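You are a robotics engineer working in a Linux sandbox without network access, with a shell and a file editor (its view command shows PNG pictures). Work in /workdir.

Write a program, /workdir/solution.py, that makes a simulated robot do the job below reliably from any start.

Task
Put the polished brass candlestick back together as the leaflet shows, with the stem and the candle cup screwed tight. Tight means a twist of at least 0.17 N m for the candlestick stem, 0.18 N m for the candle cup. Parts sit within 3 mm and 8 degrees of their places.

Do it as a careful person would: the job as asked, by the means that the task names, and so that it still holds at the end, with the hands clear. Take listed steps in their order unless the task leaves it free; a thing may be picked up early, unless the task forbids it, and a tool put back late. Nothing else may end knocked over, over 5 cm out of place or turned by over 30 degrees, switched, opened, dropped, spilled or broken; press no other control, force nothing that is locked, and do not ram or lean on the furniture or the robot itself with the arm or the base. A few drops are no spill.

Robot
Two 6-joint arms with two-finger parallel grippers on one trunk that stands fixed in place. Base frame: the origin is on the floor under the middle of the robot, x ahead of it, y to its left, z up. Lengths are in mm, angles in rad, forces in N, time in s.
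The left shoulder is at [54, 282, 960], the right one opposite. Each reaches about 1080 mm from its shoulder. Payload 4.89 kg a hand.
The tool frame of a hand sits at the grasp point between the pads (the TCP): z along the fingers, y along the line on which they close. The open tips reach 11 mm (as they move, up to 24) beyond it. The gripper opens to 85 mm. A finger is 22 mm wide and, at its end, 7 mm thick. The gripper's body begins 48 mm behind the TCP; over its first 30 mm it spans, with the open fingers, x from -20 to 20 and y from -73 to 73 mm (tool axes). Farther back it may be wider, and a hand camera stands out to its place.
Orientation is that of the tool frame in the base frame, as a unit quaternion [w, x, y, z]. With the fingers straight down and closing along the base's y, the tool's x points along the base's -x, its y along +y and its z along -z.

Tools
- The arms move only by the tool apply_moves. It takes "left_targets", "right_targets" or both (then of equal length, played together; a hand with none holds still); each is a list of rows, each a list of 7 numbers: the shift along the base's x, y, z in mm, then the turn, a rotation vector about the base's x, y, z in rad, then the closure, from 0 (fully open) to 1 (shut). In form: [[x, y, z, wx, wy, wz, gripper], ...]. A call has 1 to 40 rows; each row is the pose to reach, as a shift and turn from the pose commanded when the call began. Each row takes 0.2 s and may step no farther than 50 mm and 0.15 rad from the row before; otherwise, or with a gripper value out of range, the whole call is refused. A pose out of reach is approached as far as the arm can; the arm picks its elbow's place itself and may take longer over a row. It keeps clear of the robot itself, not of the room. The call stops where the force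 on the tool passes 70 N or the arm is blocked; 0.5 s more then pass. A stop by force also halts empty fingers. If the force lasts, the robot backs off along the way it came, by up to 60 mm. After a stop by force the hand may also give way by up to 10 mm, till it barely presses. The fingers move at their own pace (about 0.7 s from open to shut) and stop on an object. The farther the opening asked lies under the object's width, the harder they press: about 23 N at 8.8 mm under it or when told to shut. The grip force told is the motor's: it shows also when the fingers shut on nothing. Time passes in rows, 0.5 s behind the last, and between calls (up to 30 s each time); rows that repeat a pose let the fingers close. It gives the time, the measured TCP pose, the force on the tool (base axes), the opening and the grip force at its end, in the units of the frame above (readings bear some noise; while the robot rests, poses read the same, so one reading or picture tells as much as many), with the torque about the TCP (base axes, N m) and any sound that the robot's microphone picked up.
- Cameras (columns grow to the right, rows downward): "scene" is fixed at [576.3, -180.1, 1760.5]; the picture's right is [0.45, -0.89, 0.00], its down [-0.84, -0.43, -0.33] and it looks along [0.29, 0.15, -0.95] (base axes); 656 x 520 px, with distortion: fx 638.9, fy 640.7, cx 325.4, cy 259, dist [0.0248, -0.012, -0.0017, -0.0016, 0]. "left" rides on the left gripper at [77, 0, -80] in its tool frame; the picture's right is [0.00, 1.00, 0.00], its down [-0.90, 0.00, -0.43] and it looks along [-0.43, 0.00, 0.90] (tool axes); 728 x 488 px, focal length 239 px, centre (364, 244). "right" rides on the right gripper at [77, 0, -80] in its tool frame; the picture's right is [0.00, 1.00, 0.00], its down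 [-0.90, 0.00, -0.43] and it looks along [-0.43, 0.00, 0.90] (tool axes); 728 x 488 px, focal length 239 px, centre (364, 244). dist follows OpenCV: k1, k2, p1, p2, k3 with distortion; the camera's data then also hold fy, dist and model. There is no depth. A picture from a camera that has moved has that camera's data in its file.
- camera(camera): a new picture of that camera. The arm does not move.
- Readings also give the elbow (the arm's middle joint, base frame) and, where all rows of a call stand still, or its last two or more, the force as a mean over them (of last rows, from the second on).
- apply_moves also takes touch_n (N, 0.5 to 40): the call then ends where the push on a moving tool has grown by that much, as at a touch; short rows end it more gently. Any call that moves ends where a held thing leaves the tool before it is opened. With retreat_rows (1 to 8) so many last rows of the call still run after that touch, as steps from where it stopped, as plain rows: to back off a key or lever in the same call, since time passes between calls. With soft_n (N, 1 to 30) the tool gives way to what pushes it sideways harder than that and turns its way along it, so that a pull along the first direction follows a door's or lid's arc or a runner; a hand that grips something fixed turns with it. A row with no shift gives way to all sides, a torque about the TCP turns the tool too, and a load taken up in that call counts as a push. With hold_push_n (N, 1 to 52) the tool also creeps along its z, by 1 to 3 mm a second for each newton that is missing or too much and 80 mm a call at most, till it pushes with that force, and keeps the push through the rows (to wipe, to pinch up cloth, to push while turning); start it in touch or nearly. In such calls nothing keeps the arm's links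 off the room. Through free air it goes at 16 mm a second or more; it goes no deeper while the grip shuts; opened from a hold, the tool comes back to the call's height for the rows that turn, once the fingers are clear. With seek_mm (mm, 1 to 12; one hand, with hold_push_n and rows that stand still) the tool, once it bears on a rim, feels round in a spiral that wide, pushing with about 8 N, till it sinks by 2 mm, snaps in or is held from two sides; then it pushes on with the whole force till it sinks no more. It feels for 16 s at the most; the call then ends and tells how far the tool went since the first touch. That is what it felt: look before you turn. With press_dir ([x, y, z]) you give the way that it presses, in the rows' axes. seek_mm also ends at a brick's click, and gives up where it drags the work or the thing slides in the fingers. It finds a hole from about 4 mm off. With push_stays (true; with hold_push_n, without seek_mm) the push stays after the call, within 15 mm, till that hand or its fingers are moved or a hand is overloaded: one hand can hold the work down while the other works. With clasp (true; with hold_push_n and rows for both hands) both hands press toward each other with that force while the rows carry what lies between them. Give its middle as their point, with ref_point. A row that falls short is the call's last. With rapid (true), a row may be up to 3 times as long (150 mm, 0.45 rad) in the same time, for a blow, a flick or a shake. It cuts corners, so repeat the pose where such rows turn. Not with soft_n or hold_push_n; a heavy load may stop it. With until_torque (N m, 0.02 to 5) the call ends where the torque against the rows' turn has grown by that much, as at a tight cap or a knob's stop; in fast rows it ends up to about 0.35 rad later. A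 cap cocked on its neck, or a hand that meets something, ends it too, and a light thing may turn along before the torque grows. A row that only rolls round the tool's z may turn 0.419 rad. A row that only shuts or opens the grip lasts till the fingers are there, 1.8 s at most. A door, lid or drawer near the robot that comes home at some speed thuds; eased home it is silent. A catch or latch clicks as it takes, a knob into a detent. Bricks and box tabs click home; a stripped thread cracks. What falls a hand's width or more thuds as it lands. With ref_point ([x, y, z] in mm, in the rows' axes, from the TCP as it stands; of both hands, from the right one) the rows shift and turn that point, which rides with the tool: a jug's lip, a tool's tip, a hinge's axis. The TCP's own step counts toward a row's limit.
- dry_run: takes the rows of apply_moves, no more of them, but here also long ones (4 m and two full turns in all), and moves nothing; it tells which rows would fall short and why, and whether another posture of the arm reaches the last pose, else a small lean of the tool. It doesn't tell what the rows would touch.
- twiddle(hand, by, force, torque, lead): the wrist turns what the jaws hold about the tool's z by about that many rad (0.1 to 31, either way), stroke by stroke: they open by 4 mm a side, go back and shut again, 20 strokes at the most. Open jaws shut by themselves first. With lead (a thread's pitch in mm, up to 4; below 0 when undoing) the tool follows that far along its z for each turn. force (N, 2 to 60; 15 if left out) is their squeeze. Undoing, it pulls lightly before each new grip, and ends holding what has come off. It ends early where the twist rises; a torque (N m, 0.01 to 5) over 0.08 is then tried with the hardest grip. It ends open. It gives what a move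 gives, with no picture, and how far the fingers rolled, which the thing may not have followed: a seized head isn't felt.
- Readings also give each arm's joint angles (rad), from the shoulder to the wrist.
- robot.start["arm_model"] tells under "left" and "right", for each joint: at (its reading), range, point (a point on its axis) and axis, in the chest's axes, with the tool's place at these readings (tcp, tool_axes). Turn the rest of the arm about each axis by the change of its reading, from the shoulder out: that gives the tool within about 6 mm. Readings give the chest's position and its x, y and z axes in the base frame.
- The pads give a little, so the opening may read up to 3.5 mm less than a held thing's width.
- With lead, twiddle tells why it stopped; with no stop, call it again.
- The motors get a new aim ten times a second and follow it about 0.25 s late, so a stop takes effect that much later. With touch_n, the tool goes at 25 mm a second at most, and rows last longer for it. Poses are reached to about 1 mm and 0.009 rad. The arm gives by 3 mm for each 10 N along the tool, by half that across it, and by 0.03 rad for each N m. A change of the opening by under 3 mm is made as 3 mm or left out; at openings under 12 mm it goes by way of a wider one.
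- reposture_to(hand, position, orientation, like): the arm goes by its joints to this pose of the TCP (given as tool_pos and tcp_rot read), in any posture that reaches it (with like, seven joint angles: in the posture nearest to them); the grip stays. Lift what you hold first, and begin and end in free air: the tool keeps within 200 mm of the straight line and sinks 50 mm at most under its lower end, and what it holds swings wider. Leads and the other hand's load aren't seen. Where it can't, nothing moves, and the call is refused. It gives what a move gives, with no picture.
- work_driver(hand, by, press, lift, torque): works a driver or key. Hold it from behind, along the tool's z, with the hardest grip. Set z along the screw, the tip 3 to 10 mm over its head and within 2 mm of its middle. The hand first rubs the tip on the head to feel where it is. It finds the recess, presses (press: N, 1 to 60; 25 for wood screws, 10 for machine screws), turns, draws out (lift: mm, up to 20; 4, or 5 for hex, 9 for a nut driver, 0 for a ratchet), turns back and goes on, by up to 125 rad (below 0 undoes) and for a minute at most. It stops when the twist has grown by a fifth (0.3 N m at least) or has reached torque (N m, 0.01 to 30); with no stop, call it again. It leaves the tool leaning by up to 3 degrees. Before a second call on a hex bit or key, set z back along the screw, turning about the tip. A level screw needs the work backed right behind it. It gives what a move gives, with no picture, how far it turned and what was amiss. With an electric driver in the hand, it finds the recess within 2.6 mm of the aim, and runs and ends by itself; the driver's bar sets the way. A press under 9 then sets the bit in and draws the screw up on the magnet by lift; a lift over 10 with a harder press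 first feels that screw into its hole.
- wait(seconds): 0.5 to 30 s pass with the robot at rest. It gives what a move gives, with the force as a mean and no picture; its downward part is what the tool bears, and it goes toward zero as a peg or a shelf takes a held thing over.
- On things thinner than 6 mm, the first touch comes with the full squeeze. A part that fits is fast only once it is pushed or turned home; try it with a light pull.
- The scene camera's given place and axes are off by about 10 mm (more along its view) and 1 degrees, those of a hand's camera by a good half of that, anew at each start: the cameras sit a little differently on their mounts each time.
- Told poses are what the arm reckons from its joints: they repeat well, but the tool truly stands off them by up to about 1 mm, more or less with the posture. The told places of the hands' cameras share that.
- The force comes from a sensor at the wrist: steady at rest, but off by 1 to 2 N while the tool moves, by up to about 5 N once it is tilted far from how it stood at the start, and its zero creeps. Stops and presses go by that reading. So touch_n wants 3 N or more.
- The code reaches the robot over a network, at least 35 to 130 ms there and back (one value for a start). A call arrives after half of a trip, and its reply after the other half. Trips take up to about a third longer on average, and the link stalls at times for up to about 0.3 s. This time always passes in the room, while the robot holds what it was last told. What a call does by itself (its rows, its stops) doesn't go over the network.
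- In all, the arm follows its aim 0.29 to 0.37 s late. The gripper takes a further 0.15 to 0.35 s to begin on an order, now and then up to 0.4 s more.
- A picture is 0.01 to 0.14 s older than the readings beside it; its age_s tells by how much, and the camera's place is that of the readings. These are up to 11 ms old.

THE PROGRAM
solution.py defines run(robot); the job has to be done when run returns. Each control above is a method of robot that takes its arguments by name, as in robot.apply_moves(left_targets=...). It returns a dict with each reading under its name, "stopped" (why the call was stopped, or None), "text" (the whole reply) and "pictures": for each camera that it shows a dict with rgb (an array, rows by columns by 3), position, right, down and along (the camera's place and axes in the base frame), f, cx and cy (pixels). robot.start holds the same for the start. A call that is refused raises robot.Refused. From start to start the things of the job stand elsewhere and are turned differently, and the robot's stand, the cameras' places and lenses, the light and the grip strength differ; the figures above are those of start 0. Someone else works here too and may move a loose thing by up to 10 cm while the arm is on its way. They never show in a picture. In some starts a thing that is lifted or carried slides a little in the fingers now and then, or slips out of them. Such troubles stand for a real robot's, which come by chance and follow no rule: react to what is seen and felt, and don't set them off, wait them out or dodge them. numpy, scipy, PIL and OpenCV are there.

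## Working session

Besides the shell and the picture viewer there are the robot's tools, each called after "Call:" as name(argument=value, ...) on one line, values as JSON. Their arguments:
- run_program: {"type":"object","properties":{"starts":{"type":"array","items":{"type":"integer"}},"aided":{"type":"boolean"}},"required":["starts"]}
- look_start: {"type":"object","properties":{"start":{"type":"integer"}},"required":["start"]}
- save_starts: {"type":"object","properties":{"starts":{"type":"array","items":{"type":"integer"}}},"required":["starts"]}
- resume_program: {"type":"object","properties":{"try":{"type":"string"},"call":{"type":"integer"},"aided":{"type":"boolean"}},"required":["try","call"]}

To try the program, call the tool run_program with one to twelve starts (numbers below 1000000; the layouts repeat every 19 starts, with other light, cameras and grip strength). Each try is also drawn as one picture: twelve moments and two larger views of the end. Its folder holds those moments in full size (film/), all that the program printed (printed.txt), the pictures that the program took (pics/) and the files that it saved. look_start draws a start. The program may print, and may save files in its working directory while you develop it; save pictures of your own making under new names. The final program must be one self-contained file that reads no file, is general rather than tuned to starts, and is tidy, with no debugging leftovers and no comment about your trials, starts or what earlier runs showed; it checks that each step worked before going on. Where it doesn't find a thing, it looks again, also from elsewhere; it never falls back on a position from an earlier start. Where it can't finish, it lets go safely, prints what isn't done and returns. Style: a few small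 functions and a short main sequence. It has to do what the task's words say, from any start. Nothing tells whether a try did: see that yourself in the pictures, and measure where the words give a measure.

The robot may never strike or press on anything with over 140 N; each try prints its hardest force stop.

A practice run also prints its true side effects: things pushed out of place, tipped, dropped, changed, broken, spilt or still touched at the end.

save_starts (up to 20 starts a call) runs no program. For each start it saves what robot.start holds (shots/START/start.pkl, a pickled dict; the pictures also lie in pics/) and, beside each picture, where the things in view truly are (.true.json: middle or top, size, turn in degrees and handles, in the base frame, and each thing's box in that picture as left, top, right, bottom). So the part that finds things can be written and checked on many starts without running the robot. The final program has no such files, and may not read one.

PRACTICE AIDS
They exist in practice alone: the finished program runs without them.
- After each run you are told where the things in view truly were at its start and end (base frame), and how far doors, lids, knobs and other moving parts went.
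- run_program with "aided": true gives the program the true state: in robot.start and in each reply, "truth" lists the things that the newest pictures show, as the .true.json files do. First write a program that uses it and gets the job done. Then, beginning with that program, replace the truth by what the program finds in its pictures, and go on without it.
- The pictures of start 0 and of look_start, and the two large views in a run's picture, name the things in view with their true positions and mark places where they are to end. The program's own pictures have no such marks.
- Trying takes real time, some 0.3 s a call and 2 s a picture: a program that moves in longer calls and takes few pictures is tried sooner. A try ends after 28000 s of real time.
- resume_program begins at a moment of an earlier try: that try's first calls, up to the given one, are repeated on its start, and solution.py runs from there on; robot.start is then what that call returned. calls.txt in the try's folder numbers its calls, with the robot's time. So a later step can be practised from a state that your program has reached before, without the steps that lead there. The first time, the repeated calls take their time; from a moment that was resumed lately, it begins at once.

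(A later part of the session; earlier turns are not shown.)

```bash
cd /workdir/dev && sed -n '/plan collar/,/plan stem/p' ../runs/017_start7/dbg.txt | grep -v -E " find | stop " | cut -c1-140 | head -60; grep -H -E " rest " ../runs/017_*/dbg.txt | awk '{gsub(/\[/,"");if ($6>3 || $5>3) print}' | cut -c9-110
```

```text
 32 plan collar left 6.44 45 69 <760.5 106.5 771.4 y-30 t0.0>
 36  look collar <760.9 107.1 748.1 y0 t1.4> 0.58 0.58 ERR[0.7 1.2 0.1] t0 y222
 38  look collar <760.7 106.8 748.5 y0 t2.0> 0.65 0.66 ERR[0.6 0.9 0.5] t0 y222
 41  at grip [0.14 0.07 -0.52 -0.03 -0.09 0.13] [-0.1, -0.4, 0.6]
 42  width 46.00 [0.2, -0.1, 0.3]
 49   stack <766.4 -54.9 738.3 y0 t0.0> 0.57 ERR[0.4 0.1 -1.7] t0 y205
 49   load collar <764.6 -56.2 845.6 y-0 t2.8> 0.60 [-0.2 -0.82 -2.33 1.37 2.11 -0.24] ERR[-0.1 -0.3 -1.4] t2 y222
 52   stack <766.7 -54.7 738.4 y0 t0.0> 0.56 ERR[0.7 0.3 -1.6] t0 y205
 52   load collar <765.2 -54.7 815.8 y0 t0.7> 0.61 [-0.68 0.39 1.01 0.17 0.71 0.34] ERR[-0.7 0.3 -0.2] t1 y222
 53   at entry [-0.11 -0.06 0.28 0.1 -0.2 -0.23]
 54   rest [-0.19 0.06 21.4 -0.1 0.2 0.23] [-0.2, -0.2, -1.7]
 57   stack <766.5 -54.6 738.2 y0 t0.0> 0.57 ERR[0.5 0.4 -1.8] t0 y205
 57   load collar <766.4 -54.4 824.6 y0 t0.9> 0.60 [-0.24 0.12 -0.16 0.55 0.54 -0.08] ERR[-0.5 0.6 -1.4] t1 y222
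 60   stack <766.7 -54.9 738.3 y0 t0.0> 0.56 ERR[0.7 0.1 -1.7] t0 y205
 60   load collar <766.5 -54.5 815.9 y0 t0.3> 0.60 [-0.29 0.09 0.39 -0.27 0.29 0.55] ERR[-0.5 0.5 -1.1] t2 y221
 61   at entry [0.22 -0.02 -0.26 -0 0.12 -0.21]
 62   rest [-0.02 0.12 22.9 0 -0.12 0.21] [0.1, -0.1, -1.0]
 65   stack <766.7 -54.8 738.3 y0 t0.0> 0.56 ERR[0.7 0.2 -1.7] t0 y205
 65   load collar <767.3 -55.2 824.6 y0 t0.3> 0.60 [0.42 -0.3 -0.49 0.12 -0.11 -0.15] ERR[-0.8 -0.2 -0.4] t2 y221
 68   stack <766.4 -54.9 738.2 y0 t0.0> 0.55 ERR[0.4 0.1 -1.8] t0 y205
 68   load collar <766.3 -54.3 815.8 y0 t0.4> 0.60 [-0.51 0.12 0.17 0.18 0.52 0.02] ERR[-0.7 -0.3 -1.2] t2 y221
 69   at entry [0.42 0.87 0.44 0.1 -0.05 0.4]
 70   rest [-0.27 -0.16 21.7 -0.07 0.16 -0.4] [-0.2, 0.2, 0.0]
 73   stack <766.8 -54.9 738.4 y0 t0.0> 0.56 ERR[0.8 0.1 -1.6] t0 y205
 73   load collar <767.1 -55.8 825.4 y-0 t0.1> 0.60 [0.31 0.02 -0.09 0.05 -0.12 0.15] ERR[0.1 0.2 -0.6] t1 y221
 76   stack <766.6 -54.7 738.3 y0 t0.0> 0.55 ERR[0.6 0.3 -1.7] t0 y205
 76   load collar <766.5 -54.0 815.6 y0 t0.4> 0.60 [-0.29 0.09 0.28 0.11 0.24 -0.01] ERR[-0.5 0.0 -0.4] t1 y221
 77   at entry [0.1 0.8 -0.8 0.2 -0.12 -0.2]
 78   rest [-0.75 -0.59 21.9 -0.17 0.23 0.2] [-1.0, 0.4, -0.1]
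 79 TROUBLE the collar does not go on
107   stack <766.5 -54.1 738.8 y0 t0.0> 0.56 ERR[0.5 0.9 -1.2] t0 y205
107   load collar <766.0 -54.8 846.7 y15 t0.3> 0.58 [-0.13 0.49 0.79 -0.1 -0.28 -0.09] ERR[-1.0 0.2 -0.3] t1 y236
110   stack <766.5 -54.3 739.5 y0 t0.0> 0.55 ERR[0.5 0.7 -0.5] t0 y205
110   load collar <767.0 -53.9 815.8 y15 t0.4> 0.60 [0.57 -0.14 -0.09 -0.09 0.04 -0.19] ERR[0.0 0.2 -0.2] t1 y236
111   at entry [-0.21 -0.28 -0.05 -0.03 0.1 0.07]
112   rest [0.21 -0.22 20.9 0.03 -0.1 -0.07] [-1.2, -0.3, -0.8]
115   stack <766.6 -53.9 740.0 y0 t0.0> 0.55 ERR[0.6 1.1 0.0] t0 y205
115   load collar <767.0 -54.4 827.2 y15 t0.3> 0.61 [-0.03 0.2 0.34 0.2 0.24 -0.28] ERR[0.0 0.5 0.2] t1 y236
118   stack <766.4 -53.8 740.6 y0 t0.0> 0.55 ERR[0.4 1.2 0.6] t0 y205
118   load collar <766.8 -53.6 817.2 y16 t0.5> 0.61 [0.07 0.12 0.33 -0.04 -0.27 0.61] ERR[-0.2 0.4 1.2] t1 y237
119   at entry [0.17 -0.39 -0.05 -0.21 0.13 0.43]
120   rest [0.02 -0.43 0.04 -0.09 0.37 0.13] [-0.6, 0.0, 0.8]
127   stack <766.4 -55.5 738.5 y0 t0.0> 0.66 ERR[0.4 -0.5 -1.5] t0 y205
127   seen collar <766.7 -55.8 778.6 y-0 t0.5> 0.56 [0.37 -0.35 0.1 0.17 -0.42 -0] ERR[-0.3 -0.8 -1.4] t0 y236
127 plan stem left 3.63 23 47 <880.9 246.7 812.5 y-30 t0.0>
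017_start16/dbg.txt:314   rest 0.75 -0.03 31.5 -0.09 -0.08 0.24] -0.3, 0.7, 0.4]
017_start16/dbg.txt:386   rest 0.49 0.57 21.3 0.33 -0.16 -0.14] 0.6, 1.6, 0.3]
017_start18/dbg.txt: 80   rest 0.42 0.15 20.8 -0.22 -0.15 -0.42] 0.1, 0.3, -1.0]
017_start18/dbg.txt:240   rest -0.14 0.76 20.8 0.22 0.27 -0.33] 0.2, 0.7, 0.3]
017_start18/dbg.txt:248   rest 0.25 0.33 21.1 -0.17 -0.3 0.21] 0.0, 0.9, 0.9]
017_start18/dbg.txt:256   rest 0.04 -0.1 20.9 0.1 -0.14 -0.26] 0.1, 0.5, 0.4]
017_start2/dbg.txt: 53   rest -0.12 0.19 21.4 -0.17 -0.24 0.04] -1.1, 0.3, 0.3]
017_start2/dbg.txt: 61   rest -0.35 0.37 20.7 0 0.11 0.02] -1.6, -0.8, -1.3]
017_start4/dbg.txt:229   rest -0.59 0.7 19.6 0.19 0.31 0.03] 0.2, -0.1, 0.6]
017_start5/dbg.txt: 42   rest -0.4 -0.17 20.4 0.01 0.25 0.33] -1.5, 1.0, -0.7]
017_start5/dbg.txt:227   rest 0.43 0.75 19.4 0.25 0.11 0.2] 0.2, 0.3, 1.2]
017_start5/dbg.txt:236   rest -0.34 -0.46 19.4 -0.13 0.09 -0.04] 0.6, -0.2, 1.0]
017_start6/dbg.txt:107   rest 0.29 -0.31 22.3 0.05 0.17 0.43] 0.6, 1.3, -1.0]
017_start6/dbg.txt:115   rest 0.29 -0.3 22.6 0.1 -0.17 -0.1] -0.3, 0.7, -0.5]
017_start6/dbg.txt:149   rest -0.01 0.29 10.1 0.25 0.15 0.16] -0.9, 1.2, 0.1]
017_start6/dbg.txt:157   rest -0.46 0.06 10.5 0.08 0.14 0.28] 0.2, 0.2, -0.6]
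017_start6/dbg.txt:165   rest 0.08 0.05 10.6 -0.16 -0.38 0.21] -0.5, 0.2, 0.3]
017_start7/dbg.txt: 54   rest -0.19 0.06 21.4 -0.1 0.2 0.23] -0.2, -0.2, -1.7]
017_start7/dbg.txt: 62   rest -0.02 0.12 22.9 0 -0.12 0.21] 0.1, -0.1, -1.0]
017_start7/dbg.txt: 70   rest -0.27 -0.16 21.7 -0.07 0.16 -0.4] -0.2, 0.2, 0.0]
017_start7/dbg.txt: 78   rest -0.75 -0.59 21.9 -0.17 0.23 0.2] -1.0, 0.4, -0.1]
017_start7/dbg.txt:112   rest 0.21 -0.22 20.9 0.03 -0.1 -0.07] -1.2, -0.3, -0.8]
017_start8/dbg.txt:228   rest 0.19 -0.22 10.1 -0.34 0.08 -0.18] 0.5, -0.5, 0.0]
```

```bash
cd /workdir; ls; cat build.sh; wc -l src/*.py dev/*.py; ls runs | tail -20
```

```text
build.sh
dev
pics
runs
shots
solution.py
src
src_014
start0
tab.py
tmp
#!/bin/sh
cd /workdir
if [ "$1" = final ]; then cat src/*.py | grep -v '# dbg$' > solution.py; else cat src/*.py dev/shim.py > solution.py; fi
python -c "import ast;ast.parse(open('solution.py').read())" && wc -l solution.py
   144 src/a_shapes.py
    86 src/b_parts.py
   139 src/c_vision.py
    65 src/d_find.py
    94 src/e_hand.py
   124 src/f_bench.py
   365 src/g_steps.py
    19 dev/askew.py
    66 dev/base0.py
    20 dev/bundle.py
    85 dev/bundle2.py
    52 dev/cal0.py
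    30 dev/cal1.py
     9 dev/calls.py
    17 dev/cand.py
    17 dev/chk13.py
    26 dev/col.py
    31 dev/find1.py
    13 dev/find2.py
    10 dev/grip.py
    32 dev/grip2.py
    45 dev/grip3.py
    16 dev/jumps.py
    15 dev/kin.py
     5 dev/ld.py
    15 dev/mont.py
    12 dev/peg.py
    18 dev/picof.py
    32 dev/plans.py
    32 dev/rect.py
     8 dev/rect2.py
    73 dev/replay.py
    10 dev/rests.py
    43 dev/shim.py
    21 dev/sock.py
     9 dev/surv.py
    14 dev/tr.py
    35 dev/viz.py
    13 dev/why.py
     7 dev/wood.py
     9 dev/yawof.py
  1876 total
014_start15
014_start17
014_start3
014_start4
014_start7
014_start9
015_start4
016_start4
017_start1
017_start11
017_start12
017_start14
017_start16
017_start18
017_start2
017_start4
017_start5
017_start6
017_start7
017_start8
```

```bash
cd /workdir; cat src/a_shapes.py src/b_parts.py
```

```text
from collections import namedtuple
from functools import lru_cache

import cv2
import numpy as np
from scipy.spatial.transform import Rotation

inv, norm = np.linalg.inv, np.linalg.norm


# ---------------------------------------------------------------- geometry

def frame(position=(0, 0, 0), turn=(0, 0, 0)):
    """A pose as a 4 x 4 matrix, from a position and a rotation vector."""
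    pose = np.eye(4)
    pose[:3, :3], pose[:3, 3] = Rotation.from_rotvec(turn).as_matrix(), position
    return pose


def downward(position, yaw=0, lean=0):
    """A tool pose with the fingers down. At yaw 0 the camera is on the robot's side and a lean points the tips away."""
    return frame(position, (0, 0, np.radians(yaw))) @ frame(turn=(0, np.radians(180 - lean), 0))


def raised(pose, height):
    return frame((0, 0, height)) @ pose


def carry(pose, points):
    return points @ pose[:3, :3].T + pose[:3, 3]


def turn_of(pose):
    return Rotation.from_matrix(pose[:3, :3]).as_rotvec()


def change_between(start, goal):
    """The shift and the turn that lead from one pose to another."""
    return np.r_[goal[:3, 3] - start[:3, 3], turn_of(goal @ inv(start))]


def part_way(start, goal, share):
    change = share * change_between(start, goal)
    return frame(start[:3, 3] + change[:3], change[3:]) @ frame(turn=turn_of(start))


def unit(vectors):
    return vectors / (norm(vectors, axis=-1, keepdims=True) + 1e-9)


def between(a, b, gap):
    """Points spread from a to b, about gap apart."""
    count = int(norm(np.subtract(b, a)) / gap) + 1
    return np.add(a, np.multiply.outer((np.arange(count) + 0.5) / count, np.subtract(b, a)))


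class Solid:
    """An anticlockwise outline, spun round z or, given a span, drawn out along the last of its axes."""

    def __init__(self, outline, span=None, axes=(0, 1, 2)):
        self.outline, self.span, self.axes = np.array(outline, float), span, list(axes)
        self.origin = self.outline.min(0) - 30
        mask = np.zeros((4 * (np.ptp(self.outline, axis=0) + 60)).astype(int)[::-1], np.uint8)
        cv2.fillPoly(mask, [np.int32(64 * (self.outline - self.origin))], 1, shift=4)
        self.field = (cv2.distanceTransform(1 - mask, cv2.DIST_L2, 5) - cv2.distanceTransform(mask, cv2.DIST_L2, 5)) / 4
        ends = span or np.arange(4) * np.pi / 2
        self.corners = np.concatenate([self.place(self.outline, end) for end in ends])
        self.middle = (self.corners.min(0) + self.corners.max(0)) / 2
        self.radius = norm(self.corners - self.middle, axis=1).max() + 0.5

    def place(self, flat, third):
        """Points or directions of the outline's plane in space, at a depth or at an angle round z."""
        u, v, third = np.broadcast_arrays(flat[..., 0], flat[..., 1], third)
        if self.span:
            return np.stack([u, v, third], -1)[..., np.argsort(self.axes)]
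        return np.stack([u * np.cos(third), u * np.sin(third), v], -1)

    def distance(self, points):
        """Roughly how far points lie outside; below zero within."""
        u, v, depth = np.moveaxis(points[..., self.axes], -1, 0)
        if not self.span:
            u, v = np.hypot(u, v), depth
        rows, columns = self.field.shape
        flat = self.field[np.clip(4 * (v - self.origin[1]) + 0.5, 0, rows - 1).astype(int),
                          np.clip(4 * (u - self.origin[0]) + 0.5, 0, columns - 1).astype(int)]
        return np.maximum(flat, np.maximum(self.span[0] - depth, depth - self.span[1])) if self.span else flat

    def seams(self):
        """Samples along the edges between facets: point, direction and the two facets' normals."""
        found = []
        following = np.roll(self.outline, -1, 0)
        along = unit(following - self.outline)
        normals = along[:, ::-1] * [1, -1]
        for a, b, step, normal, before in zip(self.outline, following, along, normals, np.roll(normals, 1, 0)):
            side = between(a, b, 1.5)
            if self.span:
                up = self.place(np.zeros(2), 1)
                found.append((self.place(a, between(*self.span, 1.5)), up, self.place(before, 0), self.place(normal, 0)))
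                found += [(self.place(side, end), self.place(step, 0), self.place(normal, 0), sign * up)
                          for end, sign in zip(self.span, (-1, 1))]
                continue
            if a[0] > 0:
                ring = between(0, 2 * np.pi, min(1.5 / a[0], 0.25))
                found.append((self.place(a, ring), self.place(np.array([1, 0]), ring + np.pi / 2),
                              self.place(before, ring), self.place(normal, ring)))
            if max(a[0], b[0]) > 0:
                ring = np.arange(40)[:, None] * np.pi / 20
                found.append((self.place(side, ring), self.place(step, ring),
                              self.place(normal, ring - np.pi / 40), self.place(normal, ring + np.pi / 40)))
        return np.concatenate([np.stack(np.broadcast_arrays(*seam), -2).reshape(-1, 4, 3) for seam in found])


def box(x, y, z):
    return Solid([(x[0], y[0]), (x[1], y[0]), (x[1], y[1]), (x[0], y[1])], z)


def mirrored(half):
    return list(half) + [(-u, v) for u, v in half[::-1] if u]


def first_hit(bodies, eye, points):
    """How far from the eye the line through each point first meets one of the (part, pose) bodies."""
    hit = np.full(len(points), np.inf)
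    for part, pose in bodies:
        start, rays = carry(inv(pose), eye), unit(points - eye) @ pose[:3, :3]
        for solid in part.solids:
            nearest = rays @ (solid.middle - start)
            chord = solid.radius ** 2 - norm(solid.middle - start) ** 2 + nearest ** 2
            near = np.flatnonzero((chord > 0) & (nearest > 0))
            reach = nearest[near, None] + np.sqrt(chord[near, None]) * np.linspace(-1, 1, 60)
            if len(near):
                inside = solid.distance(start + reach[..., None] * rays[near, None]) < 0
                hit[near] = np.minimum(hit[near], np.where(inside, reach, np.inf).min(1))
    return hit


def cloud(bodies):
    """Points spread over some (part, pose) bodies."""
    return np.concatenate([np.empty((0, 3)), *(carry(pose, part.sample) for part, pose in bodies)])


def gap(bodies, points):
    """How near some points come to the (part, pose) bodies, up to 25 mm."""
    return min(part.distance(carry(inv(pose), points)).min(initial=25) for part, pose in bodies)


# ---------------------------------------------------------------- the parts and the gripper

class Part:
    """A rigid thing. Its origin is the middle of its underside, its z points up as it is to stand."""

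    def __init__(self, name, solids, colour="brass", seams=()):
        self.name, self.solids, self.colour = name, solids, colour
        self.points, self.along, self.left, self.right = np.concatenate([*seams, *(s.seams() for s in solids)]).swapaxes(0, 1)
        self.sharp = (self.left * self.right).sum(1) < 0.88
        self.middle = (self.points.min(0) + self.points.max(0)) / 2
        self.sample = self.points[np.unique(self.points // 4, axis=0, return_index=True)[1]]
        self.round = not any(solid.span for solid in solids)

    def distance(self, points):
        return np.min([solid.distance(points) for solid in self.solids], 0)

    def stood(self, pose, level):
        """The pose, raised or lowered till the lowest point is on a level."""
        return raised(pose, level - carry(pose, self.points)[:, 2].min())

    def top(self, pose):
        return carry(pose, self.points)[:, 2].max()


MOUNT = np.array([[0, -0.90259, -0.4305, 77], [1, 0, 0, 0], [0, -0.4305, 0.90259, -80], [0, 0, 0, 1]])
NODES = [corner for z in (19.1, 37.3, 55.5) for corner in ((8.5, z - 3.3), (10.6, z), (8.6, z + 3.5))]
WING = [(6, 0), (6, 51.3), (14.4, 45.3), (24.4, 40.8), (33.6, 43.6), (39, 53.5), (35.6, 65.8), (27.8, 71.2), (41, 75), (50.5, 87.5),
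        (53.2, 103), (47.5, 112.3), (34.4, 111.8), (18.2, 103), (6, 91), (4.5, 97.7), (0, 100.7)]
FOOT = Part("foot", [Solid([(0, 0), (61.8, 0), (61.6, 4.5), (53.3, 10.6), (50.5, 13), (24, 21), (13, 32), (13, 40), (3.7, 40), (3.7, 60.3),
                            (2.8, 62), (0, 62)])])
COLLAR = Part("collar", [Solid([(4.1, 0), (21, 0), (23.2, 8.7), (14, 11.5), (4.1, 12)])])
STEM = Part("stem", [Solid([(0, 0), (11.2, 0), (11.2, 2.7), (8.6, 8.3), *NODES, (8.6, 69), (12, 73), (12, 75), (3.8, 75), (3.8, 100.3),
                            (2.8, 102), (0, 102)])])
BRACKET = Part("bracket", [Solid([(4.2, 0), (11.5, 0), (11.5, 13.8), (4.2, 13.8)]), box((10, 41), (-3.7, 3.7), (0, 8.8)),
                           box((40.8, 51.2), (-9.2, 9.2), (0, 24)), box((43.9, 48.1), (-6.3, 6.3), (20, 24))])
PAN = Part("pan", [Solid([(4, 0), (27.4, 0), (29.1, 10.8), (26.3, 11), (26.1, 4), (4, 4)])])
CUP = Part("cup", [Solid([(0, 0), (11.5, 0), (11.3, 10.6), (13.5, 13), (15.3, 34), (12, 34), (10.9, 32), (10.8, 14), (0, 14)])])
CANDLE = Part("candle", [Solid([(0, 0), (10.1, 0), (10.1, 80), (3.5, 85), (0, 85)])], colour="wax")
SCREEN = Part("screen", [Solid(mirrored(WING), (-1.5, 1.5), (1, 2, 0))])
STANDS = {STEM: Part("peg", [box((-4, 4), (-4, 4), (0, 12))]),
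          CANDLE: Part("holder", [Solid([(11, 0), (17, 0), (17, 12), (11, 12)])]),
          SCREEN: Part("holder and peg", [box((-9, 9), (-13, 13), (0, 18)), box((-135, -127), (-43, -35), (0, 7))])}
LIGHT_BOARD = Part("board under the screen", [box((-203, 83), (-135, 135), (-8, 0))])
WRIST = Part("camera and wrist", [box((38, 110), (-28, 28), (-130, -70)), box((-45, 45), (-45, 45), (-290, -150))])


@lru_cache(20)
def joined(*layers):
    """Round parts on one axis, each given with its height, as one part."""
    return Part("candlestick", [Solid(solid.outline + (0, height)) for part, height in layers for solid in part.solids])


def tip_of(width):
    """How far the finger tips reach beyond the TCP at an opening."""
    return np.sqrt(57.15 ** 2 - (width / 2 - 4.9) ** 2) - 32


@lru_cache(100)
def gripper(width):
    """The fingers, their links and the gripper's body, in the tool frame."""
    y, z = width / 2, tip_of(width)
    pad = [(y, z), (y, z - 38), (y + 14, z - 38), (y + 13, z - 19), (y + 7, z)]
    links = [(y, z - 44), (6, -90), (52 + y / 2.3, -96), (y + 31, z - 53), (y + 24, z - 46), (y + 8, z - 39)]
    body = [(-38, -150), (38, -150), (38, -72), (14, -49), (-14, -49), (-38, -72)]
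    fingers = [Solid(np.multiply(outline, (side, 1)), (-half, half), (1, 2, 0))
               for side in (1, -1) for outline, half in ((pad, 11), (links, 19))]
    return Part("gripper", [*fingers, Solid(body, (-38, 38), (0, 2, 1))])


def open_hand():
    """The straight stretches of the open gripper's outline, as its own camera sees it."""
    lines = np.array([
        [(-10.56, 42.66, -24), (-10.49, 42.67, 6)], [(-5.8, 42.73, 10.76), (6.1, 42.74, 10.78)],
        [(9.59, 43.74, 9.14), (9.92, 48, 8.96)], [(11.39, 48.73, 5), (11.26, 48.84, 0)],
        [(7.34, 55.53, -10), (7.56, 55.5, -21)], [(7.46, 62.2, -32.12), (7.58, 66.79, -33.89)],
        [(12.34, 73.25, -43.1), (12.38, 71.25, -58.75)], [(17.59, 35.87, -59.67), (17.77, 31.29, -64.99)],
        [(10.69, 7, -48.85), (10.86, 12, -48.86)]])
    seams = []
    for a, b in [*lines, *lines[:, ::-1] * (1, -1, 1)]:
        points = between(a, b, 0.5)
        sight = unit(MOUNT[:3, 3] - points)
        outward = np.cross(sight, unit(b - a))
        seams.append(np.stack(np.broadcast_arrays(points, unit(b - a), outward + sight, outward - sight), 1))
    return Part("gripper", [], "black", seams)
```

```bash
cd /workdir; cat src/c_vision.py src/d_find.py
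```

```text
# ---------------------------------------------------------------- fitting a part to pictures

def likeness_to(colour, rgb):
    """How like a colour each pixel of a picture is."""
    red, green, blue = np.moveaxis(np.log(rgb + 8), -1, 0)
    bright = np.clip((green - 4.4) / 0.4, 0, 1)
    brass = np.clip((green - blue - 0.18) / 0.2, 0, 1)
    return {"brass": brass,
            "wax": (1 - brass) * np.clip((green - 4) / 0.5, 0, 1),
            "white": np.clip((0.16 - abs(red - blue)) / 0.1, 0, 1) * bright,
            "wood": np.clip((0.08 - abs(green - blue - 0.145)) / 0.04, 0, 1) * bright,
            "black": 5.5 - green}[colour]


class View:
    """A picture with its camera's pose and the grippers that may hide something in it."""

    def __init__(self, picture, pose, gains, hands=()):
        self.pose, self.hands, self.size = pose, hands, np.array(picture["rgb"].shape[1::-1])
        self.focal, self.centre = picture["f"], np.array([picture["cx"], picture["cy"]]) - 0.5
        self.rgb, self.gains, self.colour, self.layer = picture["rgb"], np.float32(gains), None, None

    def project(self, points):
        seen = (points - self.pose[:3, 3]) @ self.pose[:3, :3]
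        return self.centre + self.focal * seen[..., :2] / np.maximum(seen[..., 2:], 1)

    def read(self, colour, pixels):
        """Red, green, blue and the likeness to a colour at an array of pixels."""
        if colour != self.colour:
            rgb = cv2.GaussianBlur(self.rgb * self.gains, (0, 0), 0.6)
            self.colour, self.layer = colour, np.dstack([rgb, likeness_to(colour, rgb)])
        return cv2.remap(self.layer, pixels.astype(np.float32), None, cv2.INTER_LINEAR)


class Edges:
    """The edges of a part that one view should show: points on the part, and their normals in the picture."""

    def __init__(self, part, pose, view, others=(), most=600):
        self.view, self.colour, eye = view, part.colour, view.pose[:3, 3]
        sight = carry(inv(pose), eye) - part.points
        left, right = (sight * part.left).sum(1) > 0, (sight * part.right).sum(1) > 0
        index = np.flatnonzero((left != right) | (left & right & part.sharp))
        stride = len(index) // (2 * most) + 1
        index = index[::stride]
        points = carry(pose, part.points[index])
        beside = points + 0.5 * unit(part.left + part.right)[index] @ pose[:3, :3].T
        pixels, depth = view.project(points), norm(points - eye, axis=1)
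        along = view.project(points + part.along[index] @ pose[:3, :3].T) - pixels
        normals = unit(along[:, ::-1] * [1, -1])
        normals *= np.sign((normals * (view.project(beside) - pixels)).sum(1, keepdims=True) + 1e-9)
        hit = first_hit([(part, pose), *others], eye, beside)
        seen = (np.minimum(hit, first_hit(view.hands, eye, beside)) > depth - 1) & (abs(pixels - view.centre) < view.size / 2 - 4).all(1)
        self.points, self.normals = part.points[index][seen], normals[seen]
        self.length, self.outer = stride * np.minimum(1.5 * norm(along[seen], axis=1), 3), np.isinf(hit[seen])

    def contrast(self, pixels, gap):
        """How sharply the picture changes across the edges, were they at these pixels, and how well that suits the part."""
        inner, outer = (self.view.read(self.colour, pixels + side * gap * self.normals) for side in (-1, 1))
        step = inner - outer
        change = norm(step[..., :3], axis=-1) / (norm((inner + outer)[..., :3], axis=-1) / 2 + 100)
        return change, change / (change + 0.08) + self.outer * np.clip(step[..., 3], -1, 1)

    def offsets(self, pixels, reach):
        """How far along its normal each edge lies from these pixels, and how far that can be trusted."""
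        shifts = np.linspace(-1, 1, 21)[:, None] * (2 * reach + 1)
        change, match = self.contrast(pixels + shifts[..., None] * self.normals, 0.6)
        weight = (change * np.maximum(match, 0.01)) ** 2 * np.exp(-0.5 * (shifts / (reach + 0.5)) ** 2) + 1e-12
        weight /= weight.sum(0)
        offset = (weight * shifts).sum(0)
        blur = (weight * (shifts - offset) ** 2).sum(0)
        return offset, self.length * (weight * np.maximum(match, 0)).sum(0) ** 2 / (0.3 + blur) / (1 + (offset / reach) ** 2) ** 2


def freedom(shift, turn=(0, 0, 0), pose=np.eye(4), lever=(0, 0, 0)):
    """How far a pose may be off along and about the axes of another, in mm and degrees, as six directions of change.

    The lever leads from the point that the part turns about to its middle."""
    slack = np.diag([*shift, *np.radians(turn)]) @ np.kron(np.eye(2), pose[:3, :3].T)
    slack[:, :3] += np.cross(slack[:, 3:], lever)
    return slack


def moved(part, pose, points, changes):
    """Points of a part after each of some changes of its pose: a shift, and a turn about its middle."""
    turns = Rotation.from_rotvec(changes[:, 3:]).as_matrix()
    middle = carry(pose, part.middle)
    return (carry(pose, points) - middle) @ turns.swapaxes(1, 2) + (middle + changes[:, :3])[:, None]


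def changed(part, pose, change):
    middle = carry(pose, part.middle)
    return frame(middle + change[:3], change[3:]) @ frame(-middle) @ pose


def search(part, pose, views, slack, others=()):
    """The pose near the given one whose edges suit the pictures best, by narrowing random trials."""
    rng = np.random.default_rng(0)
    edges = [e for e in (Edges(part, pose, view, others, most=120) for view in views) if len(e.points)]
    trials = np.vstack([np.zeros(6), rng.standard_normal((400, 6))])
    for _ in range(6):
        score = -0.005 * (trials ** 2).sum(1)
        for e in edges:
            pixels = e.view.project(moved(part, pose, e.points, trials @ slack))
            gap = np.clip(0.6 * pixels.std(0).mean(), 1, 0.06 * np.ptp(pixels[0], axis=0).max() + 1)
            score += e.contrast(pixels, gap)[1] @ e.length / (e.length.sum() + 30) / len(edges)
        best = trials[np.argsort(-score)[:20]]
        trials = np.vstack([best, best[rng.integers(20, size=200)] + rng.multivariate_normal(np.zeros(6), 0.6 * np.cov(best.T), 200)])
    return changed(part, pose, trials[0] @ slack)


def refine(part, pose, views, slack, others=(), reaches=(2, 1.5, 1, 0.7, 0.7)):
    """Settle a nearly right pose on the pictures' edges, by least squares."""
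    change = np.zeros(6)
    edges = [e for e in (Edges(part, pose, view, others) for view in views) if len(e.points)]
    for reach in reaches:
        system, pull = np.eye(6), -change
        for e in edges:
            pixels = e.view.project(moved(part, pose, e.points, (change + np.eye(7, 6, -1) / 100) @ slack))
            slopes = ((pixels[1:] - pixels[0]) * e.normals).sum(-1) * 100
            offset, trust = e.offsets(pixels[0], reach)
            system += 0.1 * slopes * trust @ slopes.T
            pull += 0.1 * slopes @ (trust * offset)
        change += np.linalg.solve(system, pull)
    return changed(part, pose, change @ slack)


def quality(part, pose, views, others=()):
    """From 0 to about 1: how well the pictures show the part at this pose."""
    edges = [e for e in (Edges(part, pose, view, others) for view in views) if len(e.points)]
    matched = sum(e.contrast(e.view.project(carry(pose, e.points))[None], 1.2)[1][0] @ e.length for e in edges)
    return matched / (30 + sum(e.length @ (1 + e.outer * (0.2 if part.colour == "wax" else 1)) for e in edges))


def track(part, guesses, views, slack, others=()):
    """The best fit that any of the guesses leads to, and its quality."""
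    poses = [refine(part, search(part, guess, views, slack, others), views, slack, others) for guess in guesses]
    return max(((pose, quality(part, pose, views, others)) for pose in poses), key=lambda fit: fit[1])


# ---------------------------------------------------------------- finding a part anywhere on the table

TABLE, BOARD = 740, 748
CELL = 4
GRID = np.stack(np.meshgrid(np.arange(440, 1100, CELL), np.arange(-700, 700, CELL), indexing="ij"), -1)


def likeness(views, colour, height):
    """For each view, how like a colour the level plane at a height looks; NaN outside the picture."""
    points = np.dstack([GRID, np.full(GRID.shape[:2], height)])
    pixels = [view.project(points) for view in views]
    return np.array([np.where((abs(p - view.centre) < view.size / 2 - 1).all(-1), view.read(colour, p)[..., 3], np.nan)
                     for view, p in zip(views, pixels)])


def resting(part, fallen):
    """The ways in which a part may stand or lie on a level top at the origin."""
    tilts = {BRACKET: [(90, 0, 0), (-90, 0, 0)], COLLAR: [], PAN: []}.get(part, [(0, 90, 0)])
    tilts += [(180, 0, 0)] if part.middle[2] < 20 else []
    for tilt in tilts if fallen else [(0, 0, 0)]:
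        pose = part.stood(frame(turn=np.radians(tilt)) @ frame(-part.middle), 0)
        alike = part.round and abs(pose[2, 2]) > 0.5
        yield from (frame(turn=(0, 0, np.radians(yaw))) @ pose for yaw in range(0, 360, 360 if alike else 20))


def likely_poses(part, views, known, fallen):
    """The poses at which the pictures show most of the part's colour within it and least around it."""
    level, heights = (TABLE + BOARD) / 2, np.arange(2, 116, CELL)
    seen = [likeness(views, "white" if part is CANDLE else "brass", level + height) for height in heights]
    volume = np.float32([np.nansum(layer, 0) / (np.isfinite(layer).sum(0) + 0.5) for layer in seen])
    across = np.arange(-18, 19) * CELL
    cells = np.stack(np.meshgrid(heights, across, across, indexing="ij"), -1)[..., [1, 2, 0]]
    poses, scores = list(resting(part, fallen)), []
    for pose in poses:
        distance = part.distance(carry(inv(pose), cells))
        inside, around = distance < 1, (distance > 6) & (distance < 16)
        kernel = np.float32(inside / inside.sum() - around / around.sum())
        scores.append(sum(cv2.filter2D(layer, -1, k) for layer, k in zip(volume, kernel) if k.any()))
    best, which = np.max(scores, 0), np.argmax(scores, 0)
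    for other, pose in known:
        best[other.distance(carry(inv(pose), np.dstack([GRID, np.full(best.shape, level + 4)]))) < 8] = 0
    found = []
    for _ in range(5):
        peak = np.unravel_index(best.argmax(), best.shape)
        found.append(frame((*GRID[peak], level)) @ poses[which[peak]])
        best[norm(GRID - GRID[peak], axis=-1) < 30] = 0
    return found


def spin(part, pose):
    """The leeway in degrees for a part's turn about the upright: none where such a turn does not show."""
    return 0 if part.round and abs(pose[2, 2]) > 0.8 else 10


def settle(part, guess, views, others):
    """The best fit near a guess of a part that rests on the table, on a board or askew, and its quality."""
    turn = spin(part, guess)
    fits = [track(part, [part.stood(guess, level)], views, freedom((5, 5, 0.5), (0, 0, turn)), others) for level in (BOARD, TABLE)]
    tilts = [(0, 0, 0, 0.2 * np.cos(angle), 0.2 * np.sin(angle), 0) for angle in np.arange(5) * 2 * np.pi / 5]
    askew = [part.stood(changed(part, guess, np.array(tilt)), TABLE) for tilt in tilts]
    pose, fit = track(part, [part.stood(guess, BOARD), *askew], views, freedom((4, 4, 2), (5, 5, turn)), others)
    afloat = min(abs(part.stood(pose, level) - pose)[2, 3] for level in (BOARD, TABLE))
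    return max(*fits, (pose, fit - 0.015 - 0.005 * afloat), key=lambda fit: fit[1])
```

```bash
cd /workdir; cat src/e_hand.py src/f_bench.py
```

```text
# ---------------------------------------------------------------- a hand

class Trouble(Exception):
    """A step that did not go as it should."""


class Hand:
    """One arm with its gripper and camera, and the part it holds: its pose in the tool frame, and where it came from."""

    def __init__(self, robot, name):
        self.robot, self.name, self.side = robot, name, 1 if name == "left" else -1
        self.home = downward((620, 330 * self.side, 1020))
        self.opening, self.mount, self.gains = 85, None, None
        self.part = self.held = self.origin = None
        self.read(robot.start)

    def read(self, reply):
        """Take up the readings of a reply, and tell why its call was stopped, if it was."""
        w, *xyz = reply[f"{self.name}_tcp_rot"]
        self.pose = frame(reply[f"{self.name}_tool_pos"], Rotation.from_quat([*xyz, w]).as_rotvec())
        self.width = reply[f"{self.name}_grip_width"]
        self.force = reply[f"{self.name}_wrist_force"]  # dbg
        return reply["stopped"]

    def play(self, changes, **options):
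        rows = [[*map(float, change), 1 - self.opening / 85] for change in changes]
        return self.read(self.robot.apply_moves(**{f"{self.name}_targets": rows}, **options))

    def move(self, goal, step=35, **options):
        """Go straight to a pose, or with touch_n till something is touched."""
        change = change_between(self.pose, goal)
        count = int(min(max(norm(change[:3]) / step, norm(change[3:]) / 0.11) + 1, 38))
        stopped = self.play([change * min(row / count, 1) for row in range(1, count + 3)], **options)
        if stopped: dbg("   stop", self.name, stopped[:90], self.pose[:3, 3], self.force)  # dbg
        if stopped and not options:
            raise Trouble(f"the {self.name} hand {stopped}")
        return stopped

    def bring(self, pose, **options):
        """Move the held part to a pose."""
        return self.move(pose @ inv(self.held), **options)

    def over(self, pose):
        """How high the held part is over a pose."""
        return (self.pose @ self.held - pose)[2, 3]

    def spread(self, opening):
        self.opening = float(min(opening, 85))
        self.play(np.zeros((3, 6)))

    def back_off(self, height):
        """Draw back along the fingers, and then up, till the tips are at a height."""
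        rise = height - cloud(self.bodies())[:, 2].min()
        if rise > 0:
            back = min(rise / max(-self.pose[2, 2], 0.01), 70)
            self.move(self.pose @ frame((0, 0, -back)))
            if rise + back * self.pose[2, 2] > 1:
                self.move(raised(self.pose, rise + back * self.pose[2, 2]))

    def posture(self, pose):
        """How much reach the arm has to spare at a tool pose, and the angle of its last joint."""
        wrist = carry(pose, np.array([0, 0, -242])) - (60, 420 * self.side, 960)
        swing = np.arctan2(wrist[1], wrist[0]) + self.side * np.arcsin(min(134 / norm(wrist[:2]), 1))
        across = np.array([-np.sin(swing), np.cos(swing), 0])
        link = unit(np.cross(pose[:3, 2], across))
        return 817 - norm(wrist - 100 * link + 134 * self.side * across), np.arctan2(-link @ pose[:3, 1], -link @ pose[:3, 0])

    def strain(self, *poses):
        """What it costs that some poses lie near the ends of the arm's reach or roll; infinite beyond them."""
        spare, roll = np.transpose([self.posture(pose) for pose in poses])
        spare, roll = spare.min(), abs(roll).max()
        return max(20 - spare, 0) + 50 * max(roll - 2.6, 0) if spare > 3 and roll < 2.93 else np.inf

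    def bodies(self, pose=None, width=None):
        """The hand and its load, as they are or at another pose or opening."""
        pose = self.pose if pose is None else pose
        load = [(self.part, pose @ self.held)] if self.part else []
        return [(gripper(round(np.clip(width or self.width, 0, 85))), pose), (WRIST, pose), *load]

    def shoot(self):
        """A picture, with the tool's pose as the picture's finer figures give it."""
        picture, pose = self.robot.camera(camera=self.name)["pictures"][self.name], self.pose.copy()
        pose[:3, :3] = np.transpose([picture[axis] for axis in ("right", "down", "along")]) @ MOUNT[:3, :3].T
        return picture, pose

    def calibrate(self, pictures):
        """Take the camera's colour cast from the table top, and its true seat from how it sees the open fingers."""
        pixels = np.concatenate([picture["rgb"][::4, ::4].reshape(-1, 3) for picture in pictures])
        self.gains = (189, 180, 160) / np.median(pixels[pixels[:, 1] >= np.percentile(pixels[:, 1], 70)], 0)
        views, fingers = [View(picture, MOUNT, self.gains) for picture in pictures], open_hand()
        slack = freedom((7, 4, 7), (0.35, 0.35, 0.35))
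        self.mount = inv(refine(fingers, search(fingers, np.eye(4), views, slack), views, slack, reaches=(4, 3, 2, 1, 1))) @ MOUNT


# ---------------------------------------------------------------- the table and what is on it

FOUND = 0.48
SWEEPS = [[(720, 470, 990, 0, 0), (850, 310, 1000, 0, 5), (720, 140, 1010, 0, 5)],
          [(560, 430, 960, 0, -10), (830, 500, 960, 30, 5), (820, 170, 1010, -30, 10), (560, 130, 960, 0, -10)]]


class Bench:
    """The two hands and what they know: the poses of the loose parts, of their stands, and of the parts seated on the foot."""

    def __init__(self, robot):
        self.robot, self.hands = robot, [Hand(robot, "left"), Hand(robot, "right")]
        self.loose, self.stands, self.seated, self.views, self.failed = {}, {}, {}, [], []

    def other(self, hand):
        return self.hands[hand is self.hands[0]]

    def holder(self, part):
        return next((hand for hand in self.hands if hand.part is part), None)

    def things(self, *but):
        """All that is known to be on the table, as (part, pose) bodies."""
        seated = {part: self.loose[FOOT] @ pose for part, pose in self.seated.items() if FOOT in self.loose}
        return [(part, pose) for part, pose in {**self.stands, **self.loose, **seated}.items() if part not in but]

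    def view(self, hand, shot=None):
        picture, pose = shot or hand.shoot()
        return View(picture, pose @ hand.mount, hand.gains, hand.bodies(pose)[:1] + self.other(hand).bodies()[:2])

    def aloft(self, hand, pose):
        """The pose, drawn back along the fingers till the hand and its load pass over the loose parts."""
        lowest = cloud(hand.bodies(pose))[:, 2].min()
        return pose @ frame((0, 0, min((TABLE + 155 - lowest) / min(pose[2, 2], -0.5), 0)))

    def travel(self, hand, goal):
        """Take a hand up, across and down to a pose, on a way that is clear of all that is known."""
        start, end = self.aloft(hand, hand.pose), self.aloft(hand, goal)
        points = cloud(self.things() + self.other(hand).bodies())
        aside = frame((-20, 150 * hand.side, 0)) @ end
        for via in ([], [aside], [hand.home], [hand.home, aside], [raised(hand.home, 60)]):
            way = [start, *via, end]
            legs = [[part_way(a, b, share) for share in np.linspace(0, 1, 25)] for a, b in zip(way, way[1:])]
            poses = sum(legs, [])
            rolls = [hand.posture(pose)[1] for pose in poses]
            room = [gap(hand.bodies(pose), points) for pose in poses]
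            if abs(np.diff(rolls)).max() < 1 and min(room) > min(15, room[0] - 1, room[-1] - 1):
                break
        else:
            raise Trouble(f"the {hand.name} hand has no free way")
        for pose in [*way, goal]:
            if abs(change_between(hand.pose, pose) * (1, 1, 1, 100, 100, 100)).max() > 2:
                hand.move(pose)

    def sweep(self, hand, stations):
        """Views of the table from some places on a hand's side."""
        shots = []
        for x, y, z, yaw, lean in stations:
            pose = downward((x, y * hand.side, z), yaw * hand.side, lean)
            if gap(hand.bodies(pose), cloud(self.things())) > 20:
                self.travel(hand, pose)
                shots.append(hand.shoot())
        self.travel(hand, hand.home)
        shots.append(hand.shoot())
        if hand.mount is None:
            hand.calibrate([picture for picture, _ in shots])
        return [self.view(hand, shot) for shot in shots]

    def column(self):
        """The foot and the round brass parts on it, each with its height."""
        return [(FOOT, 0)] + [(part, pose[2, 3]) for part, pose in self.seated.items() if part.round and part is not CANDLE]

    def find(self, part):
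        """Look for a part all over the table, upright or else fallen, and note its pose if the pictures show it well."""
        def nearest(pose):
            return sorted(self.views, key=lambda view: norm(view.pose[:3, 3] - pose[:3, 3]))[:5]

        known, best = self.things(), FOUND
        for fallen in (False, True):
            guesses = likely_poses(part, self.views, self.things(*STANDS.values()), fallen)
            if part is FOOT:
                fits = [track(joined(*self.column()), [part.stood(g, TABLE)], nearest(g), freedom((6, 6, 0.5))) for g in guesses]
                pose, fit = max(fits, key=lambda fit: fit[1])
            else:
                fits = [track(part, [g], nearest(g), freedom((5, 5, 5), (5, 5, spin(part, g))), known) for g in guesses]
                guess = guesses[np.argmax([fit for _, fit in fits])]
                pose, fit = settle(part, guess, nearest(guess), known)
            dbg(" find", part.name, np.round([f[1] for f in fits], 2), pose, fit, part=part)  # dbg
            if fit > best:
                self.loose[part], best = pose, fit + 0.02
            if fit > 0.6 or part is FOOT:
                break

    def survey(self):
        """Find anew all that is not seated, looking again from elsewhere for what does not show."""
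        parts = [part for part in (FOOT, SCREEN, STEM, PAN, CANDLE, CUP, COLLAR, BRACKET) if part not in self.seated and not self.holder(part)]
        self.views, before = [], self.loose
        for stations in SWEEPS:
            self.views += [view for hand in self.hands for view in self.sweep(hand, stations)]
            self.loose = {}
            for part in parts:
                self.find(part)
            missing = [part.name for part in parts if part not in self.loose]
            self.loose = self.loose if FOOT in self.loose else before
            if not missing:
                return self.stands or self.note_stands()
        raise Trouble("not found: " + ", ".join(missing))

    def note_stands(self):
        """Note the holders and pegs of the boards, which go with the parts that stand in them."""
        screen = self.loose[SCREEN]
        for part, stand in STANDS.items():
            self.stands[stand] = frame(self.loose[part][:3, 3], (0, 0, np.arctan(screen[1, 0] / screen[0, 0])))

    def bare_table(self):
        """For each cell of the grid, how far the bare table top reaches round it, the foot aside."""
        points = np.dstack([GRID, np.full(GRID.shape[:2], TABLE + 4)])
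        bare = np.sort(np.nan_to_num(likeness(self.views, "wood", TABLE)), 0)[-2] > 0.5
        bare |= norm(GRID - self.loose[FOOT][:2, 3], axis=-1) < 72
        bare = cv2.medianBlur(np.uint8(bare), 3) > 0
        for part, pose in [(LIGHT_BOARD, self.stands[STANDS[SCREEN]]), *self.things(FOOT)]:
            bare &= part.distance(carry(inv(pose), points)) > 5
        return CELL * cv2.distanceTransform(np.pad(np.uint8(bare), 1), cv2.DIST_L2, 5)[1:-1, 1:-1]
```

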